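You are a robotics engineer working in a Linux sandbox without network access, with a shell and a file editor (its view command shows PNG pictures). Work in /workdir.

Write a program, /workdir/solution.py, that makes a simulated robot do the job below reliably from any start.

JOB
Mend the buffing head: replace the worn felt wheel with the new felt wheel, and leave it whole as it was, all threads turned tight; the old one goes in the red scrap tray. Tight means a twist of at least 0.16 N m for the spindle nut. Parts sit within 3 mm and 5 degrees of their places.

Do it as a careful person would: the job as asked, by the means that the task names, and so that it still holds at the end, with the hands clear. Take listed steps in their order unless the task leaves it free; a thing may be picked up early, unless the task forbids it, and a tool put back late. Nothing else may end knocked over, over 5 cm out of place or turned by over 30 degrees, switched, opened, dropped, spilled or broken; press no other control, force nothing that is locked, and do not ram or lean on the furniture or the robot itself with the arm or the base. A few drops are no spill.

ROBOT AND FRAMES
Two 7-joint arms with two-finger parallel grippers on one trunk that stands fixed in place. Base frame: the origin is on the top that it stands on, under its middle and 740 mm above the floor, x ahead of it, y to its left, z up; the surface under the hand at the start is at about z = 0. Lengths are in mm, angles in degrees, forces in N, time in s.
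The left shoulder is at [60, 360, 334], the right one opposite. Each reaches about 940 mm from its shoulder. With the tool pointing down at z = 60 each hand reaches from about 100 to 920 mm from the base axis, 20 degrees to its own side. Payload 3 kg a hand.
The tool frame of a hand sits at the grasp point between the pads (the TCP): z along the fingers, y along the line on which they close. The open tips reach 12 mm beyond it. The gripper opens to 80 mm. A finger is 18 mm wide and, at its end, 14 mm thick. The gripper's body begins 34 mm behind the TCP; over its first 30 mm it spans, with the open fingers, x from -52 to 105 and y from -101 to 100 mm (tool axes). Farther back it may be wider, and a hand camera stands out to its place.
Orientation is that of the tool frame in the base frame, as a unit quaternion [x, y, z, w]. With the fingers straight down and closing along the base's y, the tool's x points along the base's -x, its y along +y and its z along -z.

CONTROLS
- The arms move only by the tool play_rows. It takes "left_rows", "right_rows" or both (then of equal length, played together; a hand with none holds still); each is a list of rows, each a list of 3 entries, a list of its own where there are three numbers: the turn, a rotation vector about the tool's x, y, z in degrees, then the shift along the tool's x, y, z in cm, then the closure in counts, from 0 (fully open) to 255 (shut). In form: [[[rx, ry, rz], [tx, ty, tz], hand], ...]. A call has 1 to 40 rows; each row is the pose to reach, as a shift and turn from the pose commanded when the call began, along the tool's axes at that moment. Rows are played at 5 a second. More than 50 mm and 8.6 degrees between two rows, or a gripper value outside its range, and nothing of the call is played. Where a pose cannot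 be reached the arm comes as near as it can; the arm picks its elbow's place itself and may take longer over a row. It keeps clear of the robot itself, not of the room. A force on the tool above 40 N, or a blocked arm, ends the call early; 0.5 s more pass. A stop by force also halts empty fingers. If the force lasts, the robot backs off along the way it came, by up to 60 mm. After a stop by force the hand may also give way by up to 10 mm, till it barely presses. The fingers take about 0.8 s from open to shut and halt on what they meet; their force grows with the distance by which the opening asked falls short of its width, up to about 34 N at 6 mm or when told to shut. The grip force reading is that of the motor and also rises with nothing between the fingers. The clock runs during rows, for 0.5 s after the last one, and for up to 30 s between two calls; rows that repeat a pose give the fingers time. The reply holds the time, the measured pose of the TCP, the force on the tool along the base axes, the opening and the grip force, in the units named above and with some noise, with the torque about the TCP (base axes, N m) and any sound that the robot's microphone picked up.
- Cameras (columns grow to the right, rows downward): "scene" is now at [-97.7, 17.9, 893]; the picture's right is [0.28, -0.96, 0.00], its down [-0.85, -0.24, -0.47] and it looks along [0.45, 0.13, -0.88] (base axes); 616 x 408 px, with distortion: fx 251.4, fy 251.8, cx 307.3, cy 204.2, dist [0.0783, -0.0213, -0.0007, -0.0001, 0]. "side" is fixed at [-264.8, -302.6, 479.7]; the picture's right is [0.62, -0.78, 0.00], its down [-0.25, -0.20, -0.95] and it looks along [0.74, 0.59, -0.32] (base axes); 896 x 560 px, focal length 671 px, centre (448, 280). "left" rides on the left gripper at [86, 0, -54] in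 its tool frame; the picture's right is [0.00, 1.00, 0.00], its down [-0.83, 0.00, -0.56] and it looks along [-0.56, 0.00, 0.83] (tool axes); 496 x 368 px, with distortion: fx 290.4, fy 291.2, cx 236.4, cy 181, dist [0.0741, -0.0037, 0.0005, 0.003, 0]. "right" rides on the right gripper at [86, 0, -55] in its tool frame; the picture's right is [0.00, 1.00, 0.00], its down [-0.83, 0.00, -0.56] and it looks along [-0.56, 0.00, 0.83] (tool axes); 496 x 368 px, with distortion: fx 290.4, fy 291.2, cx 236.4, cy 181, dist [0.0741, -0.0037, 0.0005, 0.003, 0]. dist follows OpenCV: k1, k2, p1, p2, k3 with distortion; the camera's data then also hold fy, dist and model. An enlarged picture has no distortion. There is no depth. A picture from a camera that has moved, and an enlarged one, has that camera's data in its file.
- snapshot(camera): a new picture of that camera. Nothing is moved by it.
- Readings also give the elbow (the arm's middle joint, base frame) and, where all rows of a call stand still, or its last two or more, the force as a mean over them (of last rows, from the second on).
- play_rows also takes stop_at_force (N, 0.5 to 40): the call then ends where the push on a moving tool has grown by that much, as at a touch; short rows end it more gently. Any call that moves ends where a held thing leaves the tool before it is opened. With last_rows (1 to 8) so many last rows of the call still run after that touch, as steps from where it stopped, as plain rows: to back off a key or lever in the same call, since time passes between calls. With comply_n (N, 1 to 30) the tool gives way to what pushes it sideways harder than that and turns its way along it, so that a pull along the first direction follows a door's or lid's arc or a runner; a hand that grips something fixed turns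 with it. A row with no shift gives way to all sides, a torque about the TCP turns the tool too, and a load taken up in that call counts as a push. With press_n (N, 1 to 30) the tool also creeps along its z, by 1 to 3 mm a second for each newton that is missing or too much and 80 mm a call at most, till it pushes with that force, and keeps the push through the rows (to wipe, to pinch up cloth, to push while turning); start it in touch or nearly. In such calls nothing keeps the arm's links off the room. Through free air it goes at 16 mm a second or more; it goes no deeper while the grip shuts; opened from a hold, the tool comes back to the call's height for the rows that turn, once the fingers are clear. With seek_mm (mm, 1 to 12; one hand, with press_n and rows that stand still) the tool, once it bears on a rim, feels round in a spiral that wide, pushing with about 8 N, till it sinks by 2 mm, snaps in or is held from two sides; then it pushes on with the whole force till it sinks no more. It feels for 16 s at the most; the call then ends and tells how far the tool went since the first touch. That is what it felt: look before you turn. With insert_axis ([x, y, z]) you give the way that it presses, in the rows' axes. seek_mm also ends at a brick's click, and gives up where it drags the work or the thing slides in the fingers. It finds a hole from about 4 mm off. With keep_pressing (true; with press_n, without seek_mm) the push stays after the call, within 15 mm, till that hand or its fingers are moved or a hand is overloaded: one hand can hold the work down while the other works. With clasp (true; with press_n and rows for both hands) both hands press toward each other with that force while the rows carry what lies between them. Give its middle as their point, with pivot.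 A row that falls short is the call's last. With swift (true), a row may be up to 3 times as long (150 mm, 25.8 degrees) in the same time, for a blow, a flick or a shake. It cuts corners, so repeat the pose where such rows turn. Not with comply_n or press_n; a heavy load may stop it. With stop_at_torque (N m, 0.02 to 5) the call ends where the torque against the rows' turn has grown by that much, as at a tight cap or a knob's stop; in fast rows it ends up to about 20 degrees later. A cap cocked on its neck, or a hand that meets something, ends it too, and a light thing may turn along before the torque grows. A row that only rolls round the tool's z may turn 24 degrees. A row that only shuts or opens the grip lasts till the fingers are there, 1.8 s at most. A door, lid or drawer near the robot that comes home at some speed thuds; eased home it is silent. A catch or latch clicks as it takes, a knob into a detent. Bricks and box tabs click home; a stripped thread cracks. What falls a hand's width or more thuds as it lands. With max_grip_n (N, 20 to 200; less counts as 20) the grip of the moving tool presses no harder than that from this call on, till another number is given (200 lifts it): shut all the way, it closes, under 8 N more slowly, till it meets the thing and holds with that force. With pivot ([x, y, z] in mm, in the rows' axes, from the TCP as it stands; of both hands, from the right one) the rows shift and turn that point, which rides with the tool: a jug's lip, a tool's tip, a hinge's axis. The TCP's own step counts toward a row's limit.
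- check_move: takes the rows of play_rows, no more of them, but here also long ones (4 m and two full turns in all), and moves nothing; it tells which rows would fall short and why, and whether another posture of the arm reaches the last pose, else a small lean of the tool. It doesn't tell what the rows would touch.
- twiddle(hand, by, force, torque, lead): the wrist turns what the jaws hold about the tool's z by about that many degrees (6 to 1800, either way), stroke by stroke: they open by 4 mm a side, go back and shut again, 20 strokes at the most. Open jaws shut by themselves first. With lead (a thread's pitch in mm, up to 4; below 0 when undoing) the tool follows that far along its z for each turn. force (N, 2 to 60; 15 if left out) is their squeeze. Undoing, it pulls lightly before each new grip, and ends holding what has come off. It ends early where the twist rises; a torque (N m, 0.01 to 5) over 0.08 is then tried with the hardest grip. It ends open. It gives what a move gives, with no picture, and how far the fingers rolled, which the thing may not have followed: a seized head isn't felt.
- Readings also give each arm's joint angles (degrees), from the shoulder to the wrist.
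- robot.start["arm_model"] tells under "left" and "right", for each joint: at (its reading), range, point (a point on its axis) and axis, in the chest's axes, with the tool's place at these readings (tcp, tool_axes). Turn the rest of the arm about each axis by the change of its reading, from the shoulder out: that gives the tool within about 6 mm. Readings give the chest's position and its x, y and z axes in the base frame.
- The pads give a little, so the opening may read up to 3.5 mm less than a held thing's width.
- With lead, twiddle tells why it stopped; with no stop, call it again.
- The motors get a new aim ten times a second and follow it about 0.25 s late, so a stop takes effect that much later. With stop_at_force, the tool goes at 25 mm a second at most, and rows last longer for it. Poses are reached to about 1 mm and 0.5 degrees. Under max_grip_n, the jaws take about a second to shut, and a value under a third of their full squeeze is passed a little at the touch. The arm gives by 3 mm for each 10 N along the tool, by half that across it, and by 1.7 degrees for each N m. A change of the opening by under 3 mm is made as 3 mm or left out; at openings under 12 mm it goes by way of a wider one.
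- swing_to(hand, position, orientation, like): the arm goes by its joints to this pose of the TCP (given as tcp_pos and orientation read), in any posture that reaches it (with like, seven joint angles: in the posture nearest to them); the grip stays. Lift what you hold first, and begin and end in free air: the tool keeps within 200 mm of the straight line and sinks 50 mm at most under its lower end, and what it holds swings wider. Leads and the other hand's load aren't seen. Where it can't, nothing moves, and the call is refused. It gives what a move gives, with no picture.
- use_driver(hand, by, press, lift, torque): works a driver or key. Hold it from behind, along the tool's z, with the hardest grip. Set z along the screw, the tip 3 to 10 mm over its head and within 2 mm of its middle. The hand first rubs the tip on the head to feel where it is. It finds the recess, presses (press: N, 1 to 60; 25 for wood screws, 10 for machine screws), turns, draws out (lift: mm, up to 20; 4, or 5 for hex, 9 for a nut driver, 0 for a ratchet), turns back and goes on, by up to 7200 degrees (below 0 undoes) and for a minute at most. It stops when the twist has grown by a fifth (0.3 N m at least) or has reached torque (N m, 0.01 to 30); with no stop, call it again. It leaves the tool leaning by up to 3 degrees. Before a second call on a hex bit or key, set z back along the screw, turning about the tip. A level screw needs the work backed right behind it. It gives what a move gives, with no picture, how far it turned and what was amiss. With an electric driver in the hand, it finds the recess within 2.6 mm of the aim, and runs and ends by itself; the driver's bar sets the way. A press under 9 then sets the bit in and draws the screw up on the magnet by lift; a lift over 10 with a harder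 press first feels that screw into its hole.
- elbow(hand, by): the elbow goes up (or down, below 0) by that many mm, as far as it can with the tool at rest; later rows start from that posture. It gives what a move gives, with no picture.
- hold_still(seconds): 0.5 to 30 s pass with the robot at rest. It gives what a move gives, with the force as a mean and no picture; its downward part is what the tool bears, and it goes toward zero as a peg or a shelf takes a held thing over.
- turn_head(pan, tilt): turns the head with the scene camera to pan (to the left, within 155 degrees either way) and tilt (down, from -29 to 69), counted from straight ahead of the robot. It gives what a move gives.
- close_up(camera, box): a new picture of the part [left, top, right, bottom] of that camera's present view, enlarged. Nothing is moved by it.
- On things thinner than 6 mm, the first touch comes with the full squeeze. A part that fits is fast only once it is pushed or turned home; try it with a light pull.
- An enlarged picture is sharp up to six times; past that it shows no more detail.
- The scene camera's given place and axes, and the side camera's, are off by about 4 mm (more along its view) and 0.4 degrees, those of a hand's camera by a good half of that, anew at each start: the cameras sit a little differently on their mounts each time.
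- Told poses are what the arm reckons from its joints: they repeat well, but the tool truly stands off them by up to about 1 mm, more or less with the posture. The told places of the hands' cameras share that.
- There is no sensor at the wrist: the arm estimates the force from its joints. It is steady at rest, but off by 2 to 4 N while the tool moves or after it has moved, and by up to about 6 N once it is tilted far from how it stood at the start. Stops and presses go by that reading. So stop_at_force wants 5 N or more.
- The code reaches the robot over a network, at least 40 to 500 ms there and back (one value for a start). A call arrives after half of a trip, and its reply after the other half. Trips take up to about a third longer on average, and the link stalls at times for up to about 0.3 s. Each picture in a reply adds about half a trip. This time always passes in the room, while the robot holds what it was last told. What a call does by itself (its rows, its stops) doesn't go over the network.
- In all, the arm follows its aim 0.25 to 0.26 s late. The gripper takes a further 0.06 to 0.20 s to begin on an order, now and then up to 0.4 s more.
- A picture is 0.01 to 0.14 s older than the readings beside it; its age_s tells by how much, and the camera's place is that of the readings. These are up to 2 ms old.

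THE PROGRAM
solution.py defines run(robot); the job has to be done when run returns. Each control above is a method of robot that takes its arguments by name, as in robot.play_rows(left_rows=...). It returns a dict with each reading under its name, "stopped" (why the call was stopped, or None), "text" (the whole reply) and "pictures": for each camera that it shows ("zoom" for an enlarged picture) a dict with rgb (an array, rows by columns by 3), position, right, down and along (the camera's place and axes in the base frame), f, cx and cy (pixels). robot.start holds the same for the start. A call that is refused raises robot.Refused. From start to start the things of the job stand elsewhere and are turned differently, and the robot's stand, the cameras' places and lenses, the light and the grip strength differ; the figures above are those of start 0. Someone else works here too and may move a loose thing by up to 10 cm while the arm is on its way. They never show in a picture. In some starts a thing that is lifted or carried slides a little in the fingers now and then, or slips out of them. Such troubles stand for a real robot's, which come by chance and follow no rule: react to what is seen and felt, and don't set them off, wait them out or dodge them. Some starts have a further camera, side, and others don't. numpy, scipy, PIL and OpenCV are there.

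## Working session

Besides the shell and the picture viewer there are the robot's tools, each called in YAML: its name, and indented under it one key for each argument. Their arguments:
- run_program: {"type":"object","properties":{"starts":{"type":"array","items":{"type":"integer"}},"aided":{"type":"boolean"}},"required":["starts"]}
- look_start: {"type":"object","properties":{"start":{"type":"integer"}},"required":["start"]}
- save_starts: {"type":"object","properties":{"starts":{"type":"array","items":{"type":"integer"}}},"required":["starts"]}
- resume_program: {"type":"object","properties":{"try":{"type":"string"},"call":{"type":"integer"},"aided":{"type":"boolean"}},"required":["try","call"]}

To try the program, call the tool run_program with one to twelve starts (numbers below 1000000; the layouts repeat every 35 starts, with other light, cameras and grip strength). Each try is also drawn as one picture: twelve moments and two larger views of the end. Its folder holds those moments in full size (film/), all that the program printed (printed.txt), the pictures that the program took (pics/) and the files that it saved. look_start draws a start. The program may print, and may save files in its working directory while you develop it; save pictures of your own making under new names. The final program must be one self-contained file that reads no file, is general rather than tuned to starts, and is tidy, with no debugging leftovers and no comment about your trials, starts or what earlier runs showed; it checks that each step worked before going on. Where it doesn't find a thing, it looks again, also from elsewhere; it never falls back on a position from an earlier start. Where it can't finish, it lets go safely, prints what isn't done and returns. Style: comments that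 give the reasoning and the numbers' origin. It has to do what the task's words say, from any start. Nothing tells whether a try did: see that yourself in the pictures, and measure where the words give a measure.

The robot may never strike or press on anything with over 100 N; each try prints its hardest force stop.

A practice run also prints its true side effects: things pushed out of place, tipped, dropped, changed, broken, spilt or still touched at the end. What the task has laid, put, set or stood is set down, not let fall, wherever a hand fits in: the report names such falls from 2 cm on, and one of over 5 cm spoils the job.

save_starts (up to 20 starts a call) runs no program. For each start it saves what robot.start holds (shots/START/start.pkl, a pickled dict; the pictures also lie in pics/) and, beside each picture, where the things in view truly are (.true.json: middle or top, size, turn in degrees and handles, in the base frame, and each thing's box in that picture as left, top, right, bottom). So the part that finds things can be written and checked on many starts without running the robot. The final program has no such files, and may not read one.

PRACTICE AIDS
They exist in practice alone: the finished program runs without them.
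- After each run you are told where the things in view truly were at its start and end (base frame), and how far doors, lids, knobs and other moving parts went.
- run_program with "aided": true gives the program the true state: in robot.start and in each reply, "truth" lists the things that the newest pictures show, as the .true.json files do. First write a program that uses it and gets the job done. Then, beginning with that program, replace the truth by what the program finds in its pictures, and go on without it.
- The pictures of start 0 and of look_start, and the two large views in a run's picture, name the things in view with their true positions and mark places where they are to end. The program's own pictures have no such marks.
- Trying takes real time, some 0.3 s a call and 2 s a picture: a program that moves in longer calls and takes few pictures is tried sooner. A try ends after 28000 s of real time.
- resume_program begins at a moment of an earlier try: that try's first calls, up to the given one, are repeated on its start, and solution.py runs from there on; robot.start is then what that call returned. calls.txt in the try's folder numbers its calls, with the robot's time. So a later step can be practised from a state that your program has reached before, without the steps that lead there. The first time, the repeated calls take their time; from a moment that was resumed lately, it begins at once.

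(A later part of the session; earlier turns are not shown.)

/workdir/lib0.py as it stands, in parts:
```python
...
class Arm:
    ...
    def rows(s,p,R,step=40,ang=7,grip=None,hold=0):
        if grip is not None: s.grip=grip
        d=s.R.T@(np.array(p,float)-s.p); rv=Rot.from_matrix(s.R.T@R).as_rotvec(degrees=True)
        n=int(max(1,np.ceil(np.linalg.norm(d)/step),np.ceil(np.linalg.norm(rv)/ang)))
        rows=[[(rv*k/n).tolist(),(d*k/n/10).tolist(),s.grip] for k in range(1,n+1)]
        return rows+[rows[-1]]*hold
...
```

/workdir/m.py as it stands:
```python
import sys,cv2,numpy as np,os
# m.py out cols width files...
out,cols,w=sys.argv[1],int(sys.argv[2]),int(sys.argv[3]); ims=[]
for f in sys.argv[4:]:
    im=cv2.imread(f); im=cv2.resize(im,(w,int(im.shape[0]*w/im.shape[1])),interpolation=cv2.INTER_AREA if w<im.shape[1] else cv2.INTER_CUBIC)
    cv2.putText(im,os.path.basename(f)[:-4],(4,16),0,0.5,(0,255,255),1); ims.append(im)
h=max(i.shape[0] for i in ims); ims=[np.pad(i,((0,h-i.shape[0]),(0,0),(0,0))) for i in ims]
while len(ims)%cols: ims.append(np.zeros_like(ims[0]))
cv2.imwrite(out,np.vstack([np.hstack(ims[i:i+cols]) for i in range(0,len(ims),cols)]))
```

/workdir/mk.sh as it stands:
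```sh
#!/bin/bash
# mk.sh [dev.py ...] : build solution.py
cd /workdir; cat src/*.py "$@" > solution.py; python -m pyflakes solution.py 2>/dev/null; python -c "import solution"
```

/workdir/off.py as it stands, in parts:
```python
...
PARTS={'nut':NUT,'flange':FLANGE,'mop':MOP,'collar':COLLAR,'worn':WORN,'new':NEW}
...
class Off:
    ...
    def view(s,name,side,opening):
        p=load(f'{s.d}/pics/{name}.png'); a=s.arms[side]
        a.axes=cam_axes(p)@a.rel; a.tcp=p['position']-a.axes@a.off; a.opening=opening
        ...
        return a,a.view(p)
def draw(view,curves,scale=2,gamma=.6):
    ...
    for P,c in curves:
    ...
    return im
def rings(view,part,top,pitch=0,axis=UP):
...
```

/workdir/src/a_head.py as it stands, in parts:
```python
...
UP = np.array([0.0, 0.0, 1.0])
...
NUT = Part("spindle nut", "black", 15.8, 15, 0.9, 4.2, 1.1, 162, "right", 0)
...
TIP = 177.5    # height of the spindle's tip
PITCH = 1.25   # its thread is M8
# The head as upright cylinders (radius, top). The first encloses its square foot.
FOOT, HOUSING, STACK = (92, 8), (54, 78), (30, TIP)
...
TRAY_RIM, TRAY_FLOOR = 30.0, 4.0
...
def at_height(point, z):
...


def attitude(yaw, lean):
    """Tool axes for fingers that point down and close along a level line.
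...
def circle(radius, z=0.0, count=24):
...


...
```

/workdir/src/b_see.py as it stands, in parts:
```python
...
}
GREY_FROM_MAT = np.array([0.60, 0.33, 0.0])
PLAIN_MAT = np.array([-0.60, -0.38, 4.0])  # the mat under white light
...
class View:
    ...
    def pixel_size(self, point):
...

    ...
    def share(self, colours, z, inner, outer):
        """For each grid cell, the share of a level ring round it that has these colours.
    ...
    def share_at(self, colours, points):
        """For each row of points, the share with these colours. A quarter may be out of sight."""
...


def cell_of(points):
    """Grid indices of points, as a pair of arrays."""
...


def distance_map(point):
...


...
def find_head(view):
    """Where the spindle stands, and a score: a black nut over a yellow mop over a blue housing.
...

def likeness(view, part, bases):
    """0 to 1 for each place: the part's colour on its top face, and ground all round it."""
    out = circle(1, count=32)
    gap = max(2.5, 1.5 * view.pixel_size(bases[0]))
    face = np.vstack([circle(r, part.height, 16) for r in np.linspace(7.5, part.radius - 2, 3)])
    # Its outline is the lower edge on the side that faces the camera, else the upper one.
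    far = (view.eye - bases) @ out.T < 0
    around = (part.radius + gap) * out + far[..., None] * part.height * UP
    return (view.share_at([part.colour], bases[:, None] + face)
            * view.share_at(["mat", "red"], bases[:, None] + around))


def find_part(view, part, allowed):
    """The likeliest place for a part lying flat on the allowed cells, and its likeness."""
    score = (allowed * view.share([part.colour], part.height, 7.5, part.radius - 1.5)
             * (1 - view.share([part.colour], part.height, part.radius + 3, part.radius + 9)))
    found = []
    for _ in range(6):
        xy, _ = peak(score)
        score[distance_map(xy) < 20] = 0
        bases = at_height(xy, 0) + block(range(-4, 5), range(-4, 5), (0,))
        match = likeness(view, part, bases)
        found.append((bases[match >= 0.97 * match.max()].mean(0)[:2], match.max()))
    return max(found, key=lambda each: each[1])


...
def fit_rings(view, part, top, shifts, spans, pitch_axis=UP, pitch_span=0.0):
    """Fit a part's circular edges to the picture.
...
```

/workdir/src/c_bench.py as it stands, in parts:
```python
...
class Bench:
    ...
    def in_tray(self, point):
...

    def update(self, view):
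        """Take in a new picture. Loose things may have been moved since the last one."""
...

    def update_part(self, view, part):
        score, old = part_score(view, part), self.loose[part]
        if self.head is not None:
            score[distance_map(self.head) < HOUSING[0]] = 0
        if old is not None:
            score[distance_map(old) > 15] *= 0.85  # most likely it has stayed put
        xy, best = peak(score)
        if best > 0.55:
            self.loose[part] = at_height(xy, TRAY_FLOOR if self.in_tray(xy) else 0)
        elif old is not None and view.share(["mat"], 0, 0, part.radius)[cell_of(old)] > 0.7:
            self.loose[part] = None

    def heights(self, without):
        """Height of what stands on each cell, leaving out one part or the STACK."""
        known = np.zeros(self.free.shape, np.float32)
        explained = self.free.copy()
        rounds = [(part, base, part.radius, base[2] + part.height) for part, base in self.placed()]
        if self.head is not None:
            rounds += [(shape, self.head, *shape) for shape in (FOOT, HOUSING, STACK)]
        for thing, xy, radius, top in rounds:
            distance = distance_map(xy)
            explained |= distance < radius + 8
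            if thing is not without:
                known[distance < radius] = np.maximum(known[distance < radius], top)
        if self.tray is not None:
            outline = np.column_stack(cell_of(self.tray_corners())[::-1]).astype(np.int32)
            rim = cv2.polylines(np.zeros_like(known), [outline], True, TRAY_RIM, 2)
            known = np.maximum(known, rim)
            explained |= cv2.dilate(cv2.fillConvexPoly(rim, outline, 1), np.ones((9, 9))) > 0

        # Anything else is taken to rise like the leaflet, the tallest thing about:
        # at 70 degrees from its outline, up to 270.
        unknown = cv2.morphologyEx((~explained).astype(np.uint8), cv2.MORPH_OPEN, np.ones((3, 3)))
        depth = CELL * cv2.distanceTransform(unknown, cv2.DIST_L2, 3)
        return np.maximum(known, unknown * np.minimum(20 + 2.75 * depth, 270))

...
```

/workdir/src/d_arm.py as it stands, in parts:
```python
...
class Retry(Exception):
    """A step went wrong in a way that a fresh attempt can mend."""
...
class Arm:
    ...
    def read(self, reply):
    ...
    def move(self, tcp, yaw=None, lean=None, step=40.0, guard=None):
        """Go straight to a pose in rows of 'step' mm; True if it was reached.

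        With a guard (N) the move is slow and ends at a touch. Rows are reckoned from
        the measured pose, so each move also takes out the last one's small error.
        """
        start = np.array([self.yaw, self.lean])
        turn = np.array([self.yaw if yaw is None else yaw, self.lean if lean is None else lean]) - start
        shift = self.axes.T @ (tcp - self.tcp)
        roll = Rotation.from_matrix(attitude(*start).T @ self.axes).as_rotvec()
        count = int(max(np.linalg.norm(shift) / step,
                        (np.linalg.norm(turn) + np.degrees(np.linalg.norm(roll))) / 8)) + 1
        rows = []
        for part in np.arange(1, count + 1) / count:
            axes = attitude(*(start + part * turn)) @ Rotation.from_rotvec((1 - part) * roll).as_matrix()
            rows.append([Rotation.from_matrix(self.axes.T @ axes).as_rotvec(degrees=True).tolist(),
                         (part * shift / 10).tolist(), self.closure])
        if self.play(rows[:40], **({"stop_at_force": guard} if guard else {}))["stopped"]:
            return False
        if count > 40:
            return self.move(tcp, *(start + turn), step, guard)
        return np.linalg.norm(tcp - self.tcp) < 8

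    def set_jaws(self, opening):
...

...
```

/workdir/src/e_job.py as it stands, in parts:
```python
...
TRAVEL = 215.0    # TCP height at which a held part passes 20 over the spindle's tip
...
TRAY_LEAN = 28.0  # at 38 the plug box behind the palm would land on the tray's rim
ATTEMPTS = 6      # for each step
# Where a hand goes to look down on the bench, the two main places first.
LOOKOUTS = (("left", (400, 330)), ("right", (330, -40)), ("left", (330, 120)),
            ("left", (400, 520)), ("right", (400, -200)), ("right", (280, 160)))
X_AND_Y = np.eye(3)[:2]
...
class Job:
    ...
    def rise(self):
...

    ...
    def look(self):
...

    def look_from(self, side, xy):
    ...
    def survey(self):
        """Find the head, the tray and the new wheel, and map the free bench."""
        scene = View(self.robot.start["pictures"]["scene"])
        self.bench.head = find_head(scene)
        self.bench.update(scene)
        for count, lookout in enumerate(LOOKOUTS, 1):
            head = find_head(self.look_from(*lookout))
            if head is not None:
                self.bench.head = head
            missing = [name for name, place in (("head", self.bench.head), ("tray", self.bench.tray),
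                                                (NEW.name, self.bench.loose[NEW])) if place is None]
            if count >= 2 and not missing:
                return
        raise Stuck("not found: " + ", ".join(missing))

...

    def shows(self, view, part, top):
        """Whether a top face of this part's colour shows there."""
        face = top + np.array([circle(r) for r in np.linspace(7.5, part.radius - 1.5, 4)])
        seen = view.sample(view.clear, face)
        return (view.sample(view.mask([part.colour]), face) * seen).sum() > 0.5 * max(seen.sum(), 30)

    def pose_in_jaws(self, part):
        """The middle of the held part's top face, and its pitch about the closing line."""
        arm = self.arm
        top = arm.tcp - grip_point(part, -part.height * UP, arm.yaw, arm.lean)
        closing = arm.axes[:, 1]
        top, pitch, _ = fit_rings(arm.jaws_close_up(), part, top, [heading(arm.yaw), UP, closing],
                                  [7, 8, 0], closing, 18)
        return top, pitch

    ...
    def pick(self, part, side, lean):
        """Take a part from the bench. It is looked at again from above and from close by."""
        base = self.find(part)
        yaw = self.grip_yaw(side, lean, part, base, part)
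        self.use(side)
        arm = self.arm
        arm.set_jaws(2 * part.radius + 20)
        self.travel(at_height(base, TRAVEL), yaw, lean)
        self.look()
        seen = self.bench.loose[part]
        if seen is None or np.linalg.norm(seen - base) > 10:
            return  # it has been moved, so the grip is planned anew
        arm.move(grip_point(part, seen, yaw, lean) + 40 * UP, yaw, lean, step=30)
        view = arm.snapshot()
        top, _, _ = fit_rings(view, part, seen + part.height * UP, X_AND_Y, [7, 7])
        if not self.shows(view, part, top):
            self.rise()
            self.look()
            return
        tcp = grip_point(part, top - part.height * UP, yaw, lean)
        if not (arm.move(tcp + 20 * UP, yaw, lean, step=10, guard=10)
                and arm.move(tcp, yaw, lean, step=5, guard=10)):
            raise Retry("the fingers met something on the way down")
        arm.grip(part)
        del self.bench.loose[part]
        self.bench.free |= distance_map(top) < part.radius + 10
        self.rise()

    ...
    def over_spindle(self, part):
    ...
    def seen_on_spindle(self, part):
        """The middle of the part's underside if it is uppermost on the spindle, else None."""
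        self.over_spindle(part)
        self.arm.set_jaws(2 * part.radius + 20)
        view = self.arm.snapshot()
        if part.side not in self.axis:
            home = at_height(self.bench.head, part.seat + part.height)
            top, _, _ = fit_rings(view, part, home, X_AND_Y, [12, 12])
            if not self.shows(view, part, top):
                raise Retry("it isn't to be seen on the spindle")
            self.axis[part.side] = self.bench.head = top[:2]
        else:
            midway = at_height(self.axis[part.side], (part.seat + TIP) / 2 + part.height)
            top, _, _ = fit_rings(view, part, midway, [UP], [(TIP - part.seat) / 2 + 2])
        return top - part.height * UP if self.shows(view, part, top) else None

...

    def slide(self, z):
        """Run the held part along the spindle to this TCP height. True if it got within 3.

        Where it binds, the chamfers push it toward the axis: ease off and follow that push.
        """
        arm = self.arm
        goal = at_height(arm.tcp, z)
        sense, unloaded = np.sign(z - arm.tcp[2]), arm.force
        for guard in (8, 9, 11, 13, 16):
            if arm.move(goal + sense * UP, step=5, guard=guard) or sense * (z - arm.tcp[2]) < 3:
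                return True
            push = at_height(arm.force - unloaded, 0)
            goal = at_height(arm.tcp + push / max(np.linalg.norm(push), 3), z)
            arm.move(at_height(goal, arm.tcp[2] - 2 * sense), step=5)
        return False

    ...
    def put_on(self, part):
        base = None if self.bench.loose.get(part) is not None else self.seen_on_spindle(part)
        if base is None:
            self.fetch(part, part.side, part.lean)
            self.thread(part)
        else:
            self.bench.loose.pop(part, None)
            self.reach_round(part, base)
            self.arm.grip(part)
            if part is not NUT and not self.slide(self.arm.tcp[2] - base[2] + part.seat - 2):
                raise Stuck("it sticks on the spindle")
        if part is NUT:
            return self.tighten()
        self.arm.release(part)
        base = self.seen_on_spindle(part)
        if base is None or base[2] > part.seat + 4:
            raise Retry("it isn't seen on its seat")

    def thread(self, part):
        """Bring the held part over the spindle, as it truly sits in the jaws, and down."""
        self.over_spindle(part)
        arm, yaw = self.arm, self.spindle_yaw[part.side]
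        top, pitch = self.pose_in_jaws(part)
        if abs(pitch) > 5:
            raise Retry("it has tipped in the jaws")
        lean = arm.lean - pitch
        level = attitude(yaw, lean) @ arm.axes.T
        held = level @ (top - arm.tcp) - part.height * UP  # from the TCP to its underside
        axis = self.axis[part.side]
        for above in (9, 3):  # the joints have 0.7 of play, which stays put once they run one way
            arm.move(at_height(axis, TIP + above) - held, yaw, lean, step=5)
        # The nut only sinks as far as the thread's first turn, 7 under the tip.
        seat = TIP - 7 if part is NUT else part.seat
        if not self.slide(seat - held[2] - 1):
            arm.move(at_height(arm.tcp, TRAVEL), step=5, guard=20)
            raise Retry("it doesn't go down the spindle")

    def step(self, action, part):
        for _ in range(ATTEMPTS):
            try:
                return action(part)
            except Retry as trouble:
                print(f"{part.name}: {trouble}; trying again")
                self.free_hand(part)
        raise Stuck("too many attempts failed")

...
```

```bash
cd /workdir && python - <<'E'
p='src/b_see.py'; s=open(p).read()
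a=s.index('def likeness'); b=s.index('def find_part')
s=s[:a]+'''def likeness(view, part, bases):
    """0 to 1 for each place: the part's colour from its hole to its rim, and ground all round."""
    out = circle(1, count=32)
    gap = max(2.5, 1.5 * view.pixel_size(bases[0]))
    inner, outer = (view.share_at([part.colour], bases[:, None] + radius * out + part.height * UP)
                    for radius in (8.5, part.radius - gap))
    # Its outline is the lower edge on the side that faces the camera, else the upper one.
    far = (view.eye - bases) @ out.T < 0
    around = bases[:, None] + (part.radius + gap) * out + far[..., None] * part.height * UP
    return np.minimum(inner, outer) * view.share_at(["mat", "red"], around)


'''+s[b:]
open(p,'w').write(s)
E
python t5.py | awk '{ok=0; print}' | cut -c1-110; python t1.py | python -c "
import sys,re,numpy as np
L=[l for l in sys.stdin]; m=[float(re.search(r'\] ([\d.]+) false',l).group(1)) for l in L]; f=np.array([[float(x) for x in l.split('false')[1].strip()[1:-1].split()] for l in L]); print(np.sort(m)[:8],f.max(0))"; python m.py v/a.png 2 744 runs/012_start0/pics/{082_left,008_right}.png
```

```text
000_l nut 0.43   -   | fla 0.43   -   | mop 0.02   -   | col 0.21   -   | wor 0.01   -   | new 0.29   -   0.8
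000_r nut 0.32   -   | fla 0.42   -   | mop 0.02   -   | col 0.02   -   | wor 0.43   -   | new 0.22   -   0.8
004_l nut 0.22   -   | fla 0.34   -   | mop 0.03   -   | col 0.21   -   | wor 0.18   -   | new 0.98 ok  1 0.8
008_r nut 0.52   -   | fla 0.61   -   | mop 0.11   -   | col 0.00   -   | wor 0.04   -   | new 0.85 ok  1 0.8
012_r nut 0.64   -   | fla 0.56   -   | mop 0.11   -   | col 0.21   -   | wor 0.00   -   | new 0.28   -   0.8
021_r nut 0.67   -   | fla 0.65   -   | mop 0.15   -   | col 0.21   -   | wor 0.00   -   | new 0.30   -   0.8
029_r nut 0.68   -   | fla 0.62   -   | mop 0.11   -   | col 0.21   -   | wor 0.00   -   | new 0.27   -   0.8
038_r nut 0.47   -   | fla 0.41   -   | mop 0.00   -   | col 0.06   -   | wor 0.03   -   | new 0.38   -   0.8
044_r nut 1.00 ok  1 | fla 0.42   -   | mop 0.00   -   | col 0.28   -   | wor 0.04   -   | new 0.43   -   0.9
047_r nut 1.00 ok  1 | fla 0.63   -   | mop 0.11   -   | col 0.21   -   | wor 0.00   -   | new 0.28   -   0.9
055_r nut 1.00 ok  1 | fla 0.41   -   | mop 0.00   -   | col 0.00   -   | wor 0.00   -   | new 0.45   -   0.9
061_r nut 1.00 ok  0 | fla 1.00 ok  1 | mop 0.00   -   | col 0.00   -   | wor 0.00   -   | new 0.44   -   0.8
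064_r nut 1.00 ok  1 | fla 0.52   -   | mop 0.24   -   | col 0.21   -   | wor 0.00   -   | new 0.29   -   0.9
072_r nut 0.56   -   | fla 0.41   -   | mop 0.15   -   | col 0.20   -   | wor 0.22   -   | new 0.44 ok  1 0.8
078_r nut 0.00   -   | fla 0.41   -   | mop 0.97 ok  1 | col 0.21   -   | wor 0.23   -   | new 0.45 ok  1 0.8
082_l nut 1.00 ok  0 | fla 1.00 ok  0 | mop 0.00   -   | col 0.30   -   | wor 0.17   -   | new 1.00 ok  2 0.7
090_l nut 1.00 ok  1 | fla 0.40   -   | mop 0.00   -   | col 0.45   -   | wor 0.00   -   | new 0.19   -   0.7
096_l nut 1.00 ok  1 | fla 0.41   -   | mop 0.00   -   | col 0.99 ok  0 | wor 0.02   -   | new 0.26   -   0.7
099_l nut 1.00 ok  1 | fla 1.00 ok  0 | mop 0.00   -   | col 1.00 ok  0 | wor 0.20   -   | new 1.00 ok  1 0.7
107_l nut 0.22   -   | fla 0.39   -   | mop 0.00   -   | col 0.21 ok  2 | wor 0.32   -   | new 0.28   -   0.7
113_l nut 1.00 ok  0 | fla 0.37   -   | mop 0.00   -   | col 1.00 ok  1 | wor 1.00 ok  1 | new 0.18   -   0.8
116_l nut 0.99 ok  2 | fla 0.93 ok  0 | mop 0.00   -   | col 0.00   -   | wor 0.00   -   | new 0.93 ok  1 0.8
119_l nut 1.00 ok  1 | fla 1.00 ok  1 | mop 0.55 ok  6 | col 0.32   -   | wor 0.00   -   | new 0.83 ok  2 0.7
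121_l nut 0.00   -   | fla 1.00 ok  0 | mop 0.00   -   | col 0.00   -   | wor 0.00   -   | new 0.91 ok  3 0.7
144_l nut 1.00 ok  0 | fla 1.00 ok  0 | mop 0.00 ok  5 | col 1.00 ok  0 | wor 1.00 ok  1 | new 0.27   -   0.8
148_l nut 1.00 ok  1 | fla 0.41   -   | mop 0.00   -   | col 0.99 ok  0 | wor 1.00 ok  1 | new 0.25   -   0.7
150_l nut 0.53   -   | fla 0.18   -   | mop 0.00   -   | col 1.00 ok  0 | wor 0.99 ok  1 | new 0.00   -   0.8
173_l nut 1.00 ok  0 | fla 1.00 ok  1 | mop 0.00   -   | col 0.47   -   | wor 0.00   -   | new 0.52   -   0.7
179_l nut 1.00 ok  1 | fla 1.00 ok  1 | mop 0.00   -   | col 0.99 ok  1 | wor 0.00   -   | new 0.50   -   0.8
182_l nut 1.00 ok  0 | fla 1.00 ok  1 | mop 0.00   -   | col 0.98 ok  2 | wor 0.00   -   | new 0.50   -   0.7
184_l nut 0.50   -   | fla 1.00 ok  0 | mop 0.00   -   | col 1.00 ok  2 | wor 0.00   -   | new 0.31   -   0.8
199_l nut 1.00 ok  0 | fla 1.00 ok  0 | mop 0.00   -   | col 0.30   -   | wor 1.00 ok  2 | new 0.31   -   0.8
203_r nut 0.88 ok  3 | fla 0.41   -   | mop 0.96 ok  0 | col 0.14   -   | wor 1.00 ok  6 | new 0.30   -   0.8
205_r nut 0.08   -   | fla 0.34   -   | mop 1.00 ok  1 | col 0.00   -   | wor 0.00   -   | new 0.29   -   0.8
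220_r nut 1.00 ok  2 | fla 0.49   -   | mop 0.25   -   | col 0.21   -   | wor 1.00 ok  3 | new 0.31   -   0.8
223_r nut 1.00 ok  1 | fla 1.00 ok  1 | mop 0.00   -   | col 0.00   -   | wor 0.00   -   | new 0.45   -   0.8
225_r nut 0.29   -   | fla 1.00 ok  1 | mop 0.00   -   | col 0.00   -   | wor 0.00   -   | new 0.37   -   0.8
240_r nut 1.00 ok  1 | fla 0.58   -   | mop 0.10   -   | col 0.21   -   | wor 1.00 ok  3 | new 0.27   -   0.8
243_r nut 1.00 ok  1 | fla 0.43   -   | mop 0.00   -   | col 0.30   -   | wor 1.00 ok  2 | new 0.44   -   0.8
245_r nut 1.00 ok  2 | fla 0.33   -   | mop 0.00   -   | col 0.00   -   | wor 0.13   -   | new 0.00   -   0.8
260_r nut 0.68   -   | fla 0.63   -   | mop 0.14   -   | col 0.21   -   | wor 1.00 ok  3 | new 0.28   -   0.8
268_r nut 0.68   -   | fla 0.58   -   | mop 0.14   -   | col 0.21   -   | wor 1.00 ok  3 | new 0.27   -   0.8
276_r nut 0.68   -   | fla 0.61   -   | mop 0.14   -   | col 0.21   -   | wor 1.00 ok  3 | new 0.28   -   0.8
[0.83 0.84 0.85 0.85 0.86 0.86 0.87 0.87] [0.5  0.76 0.08 0.27 0.29 0.6 ]
```

View /workdir/v/a.png

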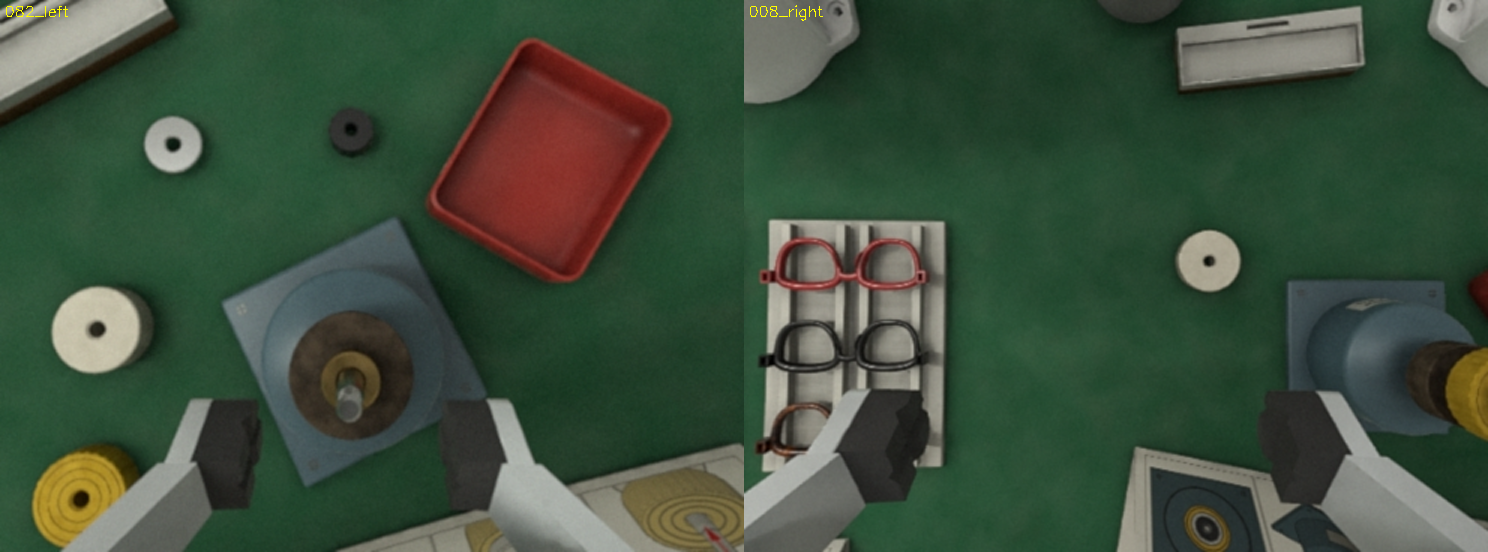

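```bash
cd /workdir && python - <<'E'
p='src/b_see.py'; s=open(p).read()
a=s.index('def likeness'); b=s.index('def find_part')
s=s[:a]+'''def face_share(view, part, bases):
    """0 to 1 for each place: the part's colour shows on its top face, from hole to rim."""
    inset = max(2.5, 1.5 * view.pixel_size(bases[0]))
    return np.min([view.share_at([part.colour], bases[:, None] + circle(radius, part.height))
                   for radius in (8.5, part.radius - inset)], 0)


def likeness(view, part, bases):
    """0 to 1 for each place: the part's face shows, with mat or tray all round it."""
    out, blur = circle(1), max(3, 2.5 * view.pixel_size(bases[0]))
    # Its outline is the lower edge on the side that faces the camera, else the upper one.
    far = (view.eye - bases) @ out.T < 0
    around = bases[:, None] + (part.radius + blur) * out + far[..., None] * part.height * UP
    return face_share(view, part, bases) * view.share_at(GROUND, around)


'''+s[b:]
s=s.replace('GREY_FROM_MAT = np','GROUND = ["mat", "red"]\nGREY_FROM_MAT = np')
open(p,'w').write(s)

p='src/c_bench.py'; s=open(p).read()
a=s.index('    def update_part'); b=s.index('    def heights')
s=s[:a]+'''    def update_part(self, view, part):
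        old = self.loose[part]
        xy, match = find_part(view, part, 1 if self.head is None else distance_map(self.head) > HOUSING[0])
        # Corners of other things match by up to two thirds; where it lay before, less will do.
        if match > (0.6 if old is not None and np.linalg.norm(xy - old[:2]) < 10 else 0.75):
            self.loose[part] = at_height(xy, TRAY_FLOOR if self.in_tray(xy) else 0)
        elif old is not None and view.share(GROUND, 0, 0, part.radius)[cell_of(old)] > 0.7:
            self.loose[part] = None

'''+s[b:]
open(p,'w').write(s)

p='src/d_arm.py'; s=open(p).read()
s=s.replace('''        for part in np.arange(1, count + 1) / count:
            axes = attitude(*(start + part * turn)) @ Rotation.from_rotvec((1 - part) * roll).as_matrix()
            rows.append([Rotation.from_matrix(self.axes.T @ axes).as_rotvec(degrees=True).tolist(),
                         (part * shift / 10).tolist(), self.closure])''','''        for done in np.arange(1, count + 1) / count:
            axes = attitude(*(start + done * turn)) @ Rotation.from_rotvec((1 - done) * roll).as_matrix()
            rows.append([Rotation.from_matrix(self.axes.T @ axes).as_rotvec(degrees=True).tolist(),
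                         (done * shift / 10).tolist(), self.closure])''')
open(p,'w').write(s)

p='src/a_head.py'; s=open(p).read()
s=s.replace("PITCH = 1.25 ","SHOULDER = 157 # where its thread ends and the 10 mm shaft begins\nPITCH = 1.25 ")
open(p,'w').write(s)

p='src/e_job.py'; s=open(p).read()
s=s.replace('''        self.bench.head = find_head(scene)
        self.bench.update(scene)
        for count, lookout in enumerate(LOOKOUTS, 1):
            head = find_head(self.look_from(*lookout))
            if head is not None:
                self.bench.head = head
''','''        xy, score = find_head(scene)
        self.bench.head = xy if score > HEAD_SCORE else None
        self.bench.update(scene)
        best = HEAD_SCORE
        for count, lookout in enumerate(LOOKOUTS, 1):
            xy, score = find_head(self.look_from(*lookout))
            if score > best:
                self.bench.head, best = xy, score
''')
s=s.replace('ATTEMPTS = 6 ','HEAD_SCORE = 0.09  # clutter scores up to 0.05, the head from 0.14\nATTEMPTS = 6 ')
a=s.index('    def shows'); b=s.index('    def pose_in_jaws')
s=s[:a]+'''    def shows(self, view, part, top):
        """Whether its top face shows there. The spindle may hide a third of it."""
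        return face_share(view, part, (top - part.height * UP)[None])[0] > 0.4

'''+s[b:]
s=s.replace("top, _, _ = fit_rings(view, part, home, X_AND_Y, [12, 12])","top, _, _ = fit_rings(view, part, home, X_AND_Y, [5, 5] if self.axis else [10, 10])")
s=s.replace('''    def slide(self, z):
        """Run the held part along the spindle to this TCP height. True if it got within 3.
''','''    def slide(self, z, slack=3):
        """Run the held part along the spindle to this TCP height; True if it got within 'slack'.
''').replace("sense * (z - arm.tcp[2]) < 3:","sense * (z - arm.tcp[2]) < slack:")
a=s.index('    def thread'); b=s.index('    def step')
s=s[:a]+'''    def thread(self, part):
        """Bring the held part over the spindle, as it truly sits in the jaws, and down."""
        arm, axis = self.arm, self.axis[part.side]
        # The nut only sinks as far as the thread's first turn, 7 under the tip.
        seat = TIP - 7 if part is NUT else part.seat
        for _ in range(2):
            self.over_spindle(part)
            yaw = self.spindle_yaw[part.side]
            top, pitch = self.pose_in_jaws(part)
            if abs(pitch) > 5:
                raise Retry("it has tipped in the jaws")
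            lean = arm.lean - pitch * (abs(pitch) > 1.5)  # less than that is the fit's own error
            level = attitude(yaw, lean) @ arm.axes.T
            held = level @ (top - arm.tcp) - part.height * UP  # from the TCP to its underside
            for above in (9, 3):  # the joints have 0.7 of play, which stays put once they run one way
                arm.move(at_height(axis, TIP + above) - held, yaw, lean, step=5)
            # Past the shoulder only the seat can stop it, so the last mm needn't be exact.
            if self.slide(seat - held[2] - 1, np.clip((SHOULDER - seat) / 2, 3, 8)):
                return
            arm.move(at_height(arm.tcp, TRAVEL), step=5, guard=20)
        raise Retry("it doesn't go down the spindle")

'''+s[b:]
s=s.replace("if part is not NUT and not self.slide(self.arm.tcp[2] - base[2] + part.seat - 2):","if part is not NUT and not self.slide(self.arm.tcp[2] - base[2] + part.seat - 2, 6):")
s=s.replace('''        arm.set_jaws(2 * part.radius + 20)
        self.rise()

''','''        arm.set_jaws(2 * part.radius + 20)
        self.rise()
        self.bench.loose.setdefault(part)
        self.look()

''')
open(p,'w').write(s)
E
sed -i 's/"view.share(\["mat"\], 0, 0, part.radius)//' src/c_bench.py
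cat > t7.py <<'E'
from off import *
o=Off('runs/012_start0',0); AX={'right':np.array([365.1,209.7]),'left':np.array([364.4,210.8])}; ims=[]
for n in ('004_left','008_right'):
    a,v=o.view(n,n.split('_')[1],80); print(n,find_head(v))
for n,k in (('012_right','nut'),('082_left','collar')):
    p=PARTS[k]; a,v=o.view(n,n.split('_')[1],2*p.radius+20)
    for d in ((0,0),(8,5),(-8,4),(0,-9),(9,-9)):
        print(n,np.round(fit_rings(v,p,at_height(np.add([365,210],d),p.seat+p.height),X_AND_Y,[10,10])[0],1),end='')
    print()
for n,k,z in (('021_right','nut',180),('029_right','nut',183.3),('047_right','flange',161.5),('064_right','mop',152),('099_left','worn',118),('144_left','new',118),('199_left','collar',134),('220_right','mop',152),('240_right','flange',161.5),('260_right','nut',180.5),('268_right','nut',177.3),('276_right','nut',177),('119_left','new',0),('082_left','new',0),('099_left','collar',0),('064_right','flange',0),('047_right','nut',0),('144_left','collar',0),('199_left','mop',0),('220_right','flange',0),('240_right','nut',0)):
    p=PARTS[k]; side=n.split('_')[1]; a,v=o.view(n,side,2*p.radius+20)
    t,_,c=fit_rings(v,p,at_height(AX[side],(p.seat+TIP)/2+p.height),[UP],[(TIP-p.seat)/2+2])
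    print(n,k,z,'%.1f c %.2f face %.2f'%(t[2],c,face_share(v,p,(t-p.height*UP)[None])[0]))
    if z: ims.append(draw(v,[(rings(v,p,t),(0,0,255))],2)[250:730,250:730])
cv2.imwrite('v/a.png',np.vstack([np.hstack(ims[k:k+4]) for k in(0,4,8)]))
E
python t7.py; ./mk.sh dev.py
```

```text
004_left (array([364.66666667, 209.33333333]), np.float32(0.40366995))
008_right (array([359.46666667, 198.66666667]), np.float32(0.09243016))
012_right [365.  209.5 177. ]012_right [365.  209.6 177. ]012_right [365.  209.5 177. ]012_right [365.  209.5 177. ]012_right [365.  209.6 177. ]
082_left [364.  210.2 134. ]082_left [364.  210.2 134. ]082_left [363.9 210.2 134. ]082_left [364. 210. 134.]082_left [364. 210. 134.]
021_right nut 180 180.1 c 0.54 face 1.00
029_right nut 183.3 183.3 c 0.53 face 1.00
047_right flange 161.5 161.9 c 0.68 face 1.00
064_right mop 152 152.9 c 0.64 face 0.79
099_left worn 118 120.2 c 0.50 face 0.74
144_left new 118 121.6 c 0.55 face 0.63
199_left collar 134 135.7 c 0.50 face 0.77
220_right mop 152 153.1 c 0.59 face 0.79
240_right flange 161.5 161.6 c 0.68 face 1.00
260_right nut 180.5 180.7 c 0.54 face 1.00
268_right nut 177.3 177.2 c 0.57 face 1.00
276_right nut 177 176.8 c 0.59 face 1.00
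119_left new 0 160.5 c 0.44 face 0.00
082_left new 0 120.1 c 0.42 face 0.00
099_left collar 0 173.8 c 0.41 face 0.00
064_right flange 0 164.8 c 0.46 face 0.00
047_right nut 0 178.3 c 0.29 face 0.03
144_left collar 0 173.9 c 0.35 face 0.00
199_left mop 0 161.0 c 0.39 face 0.00
220_right flange 0 164.7 c 0.45 face 0.00
240_right nut 0 177.0 c 0.30 face 0.06
```

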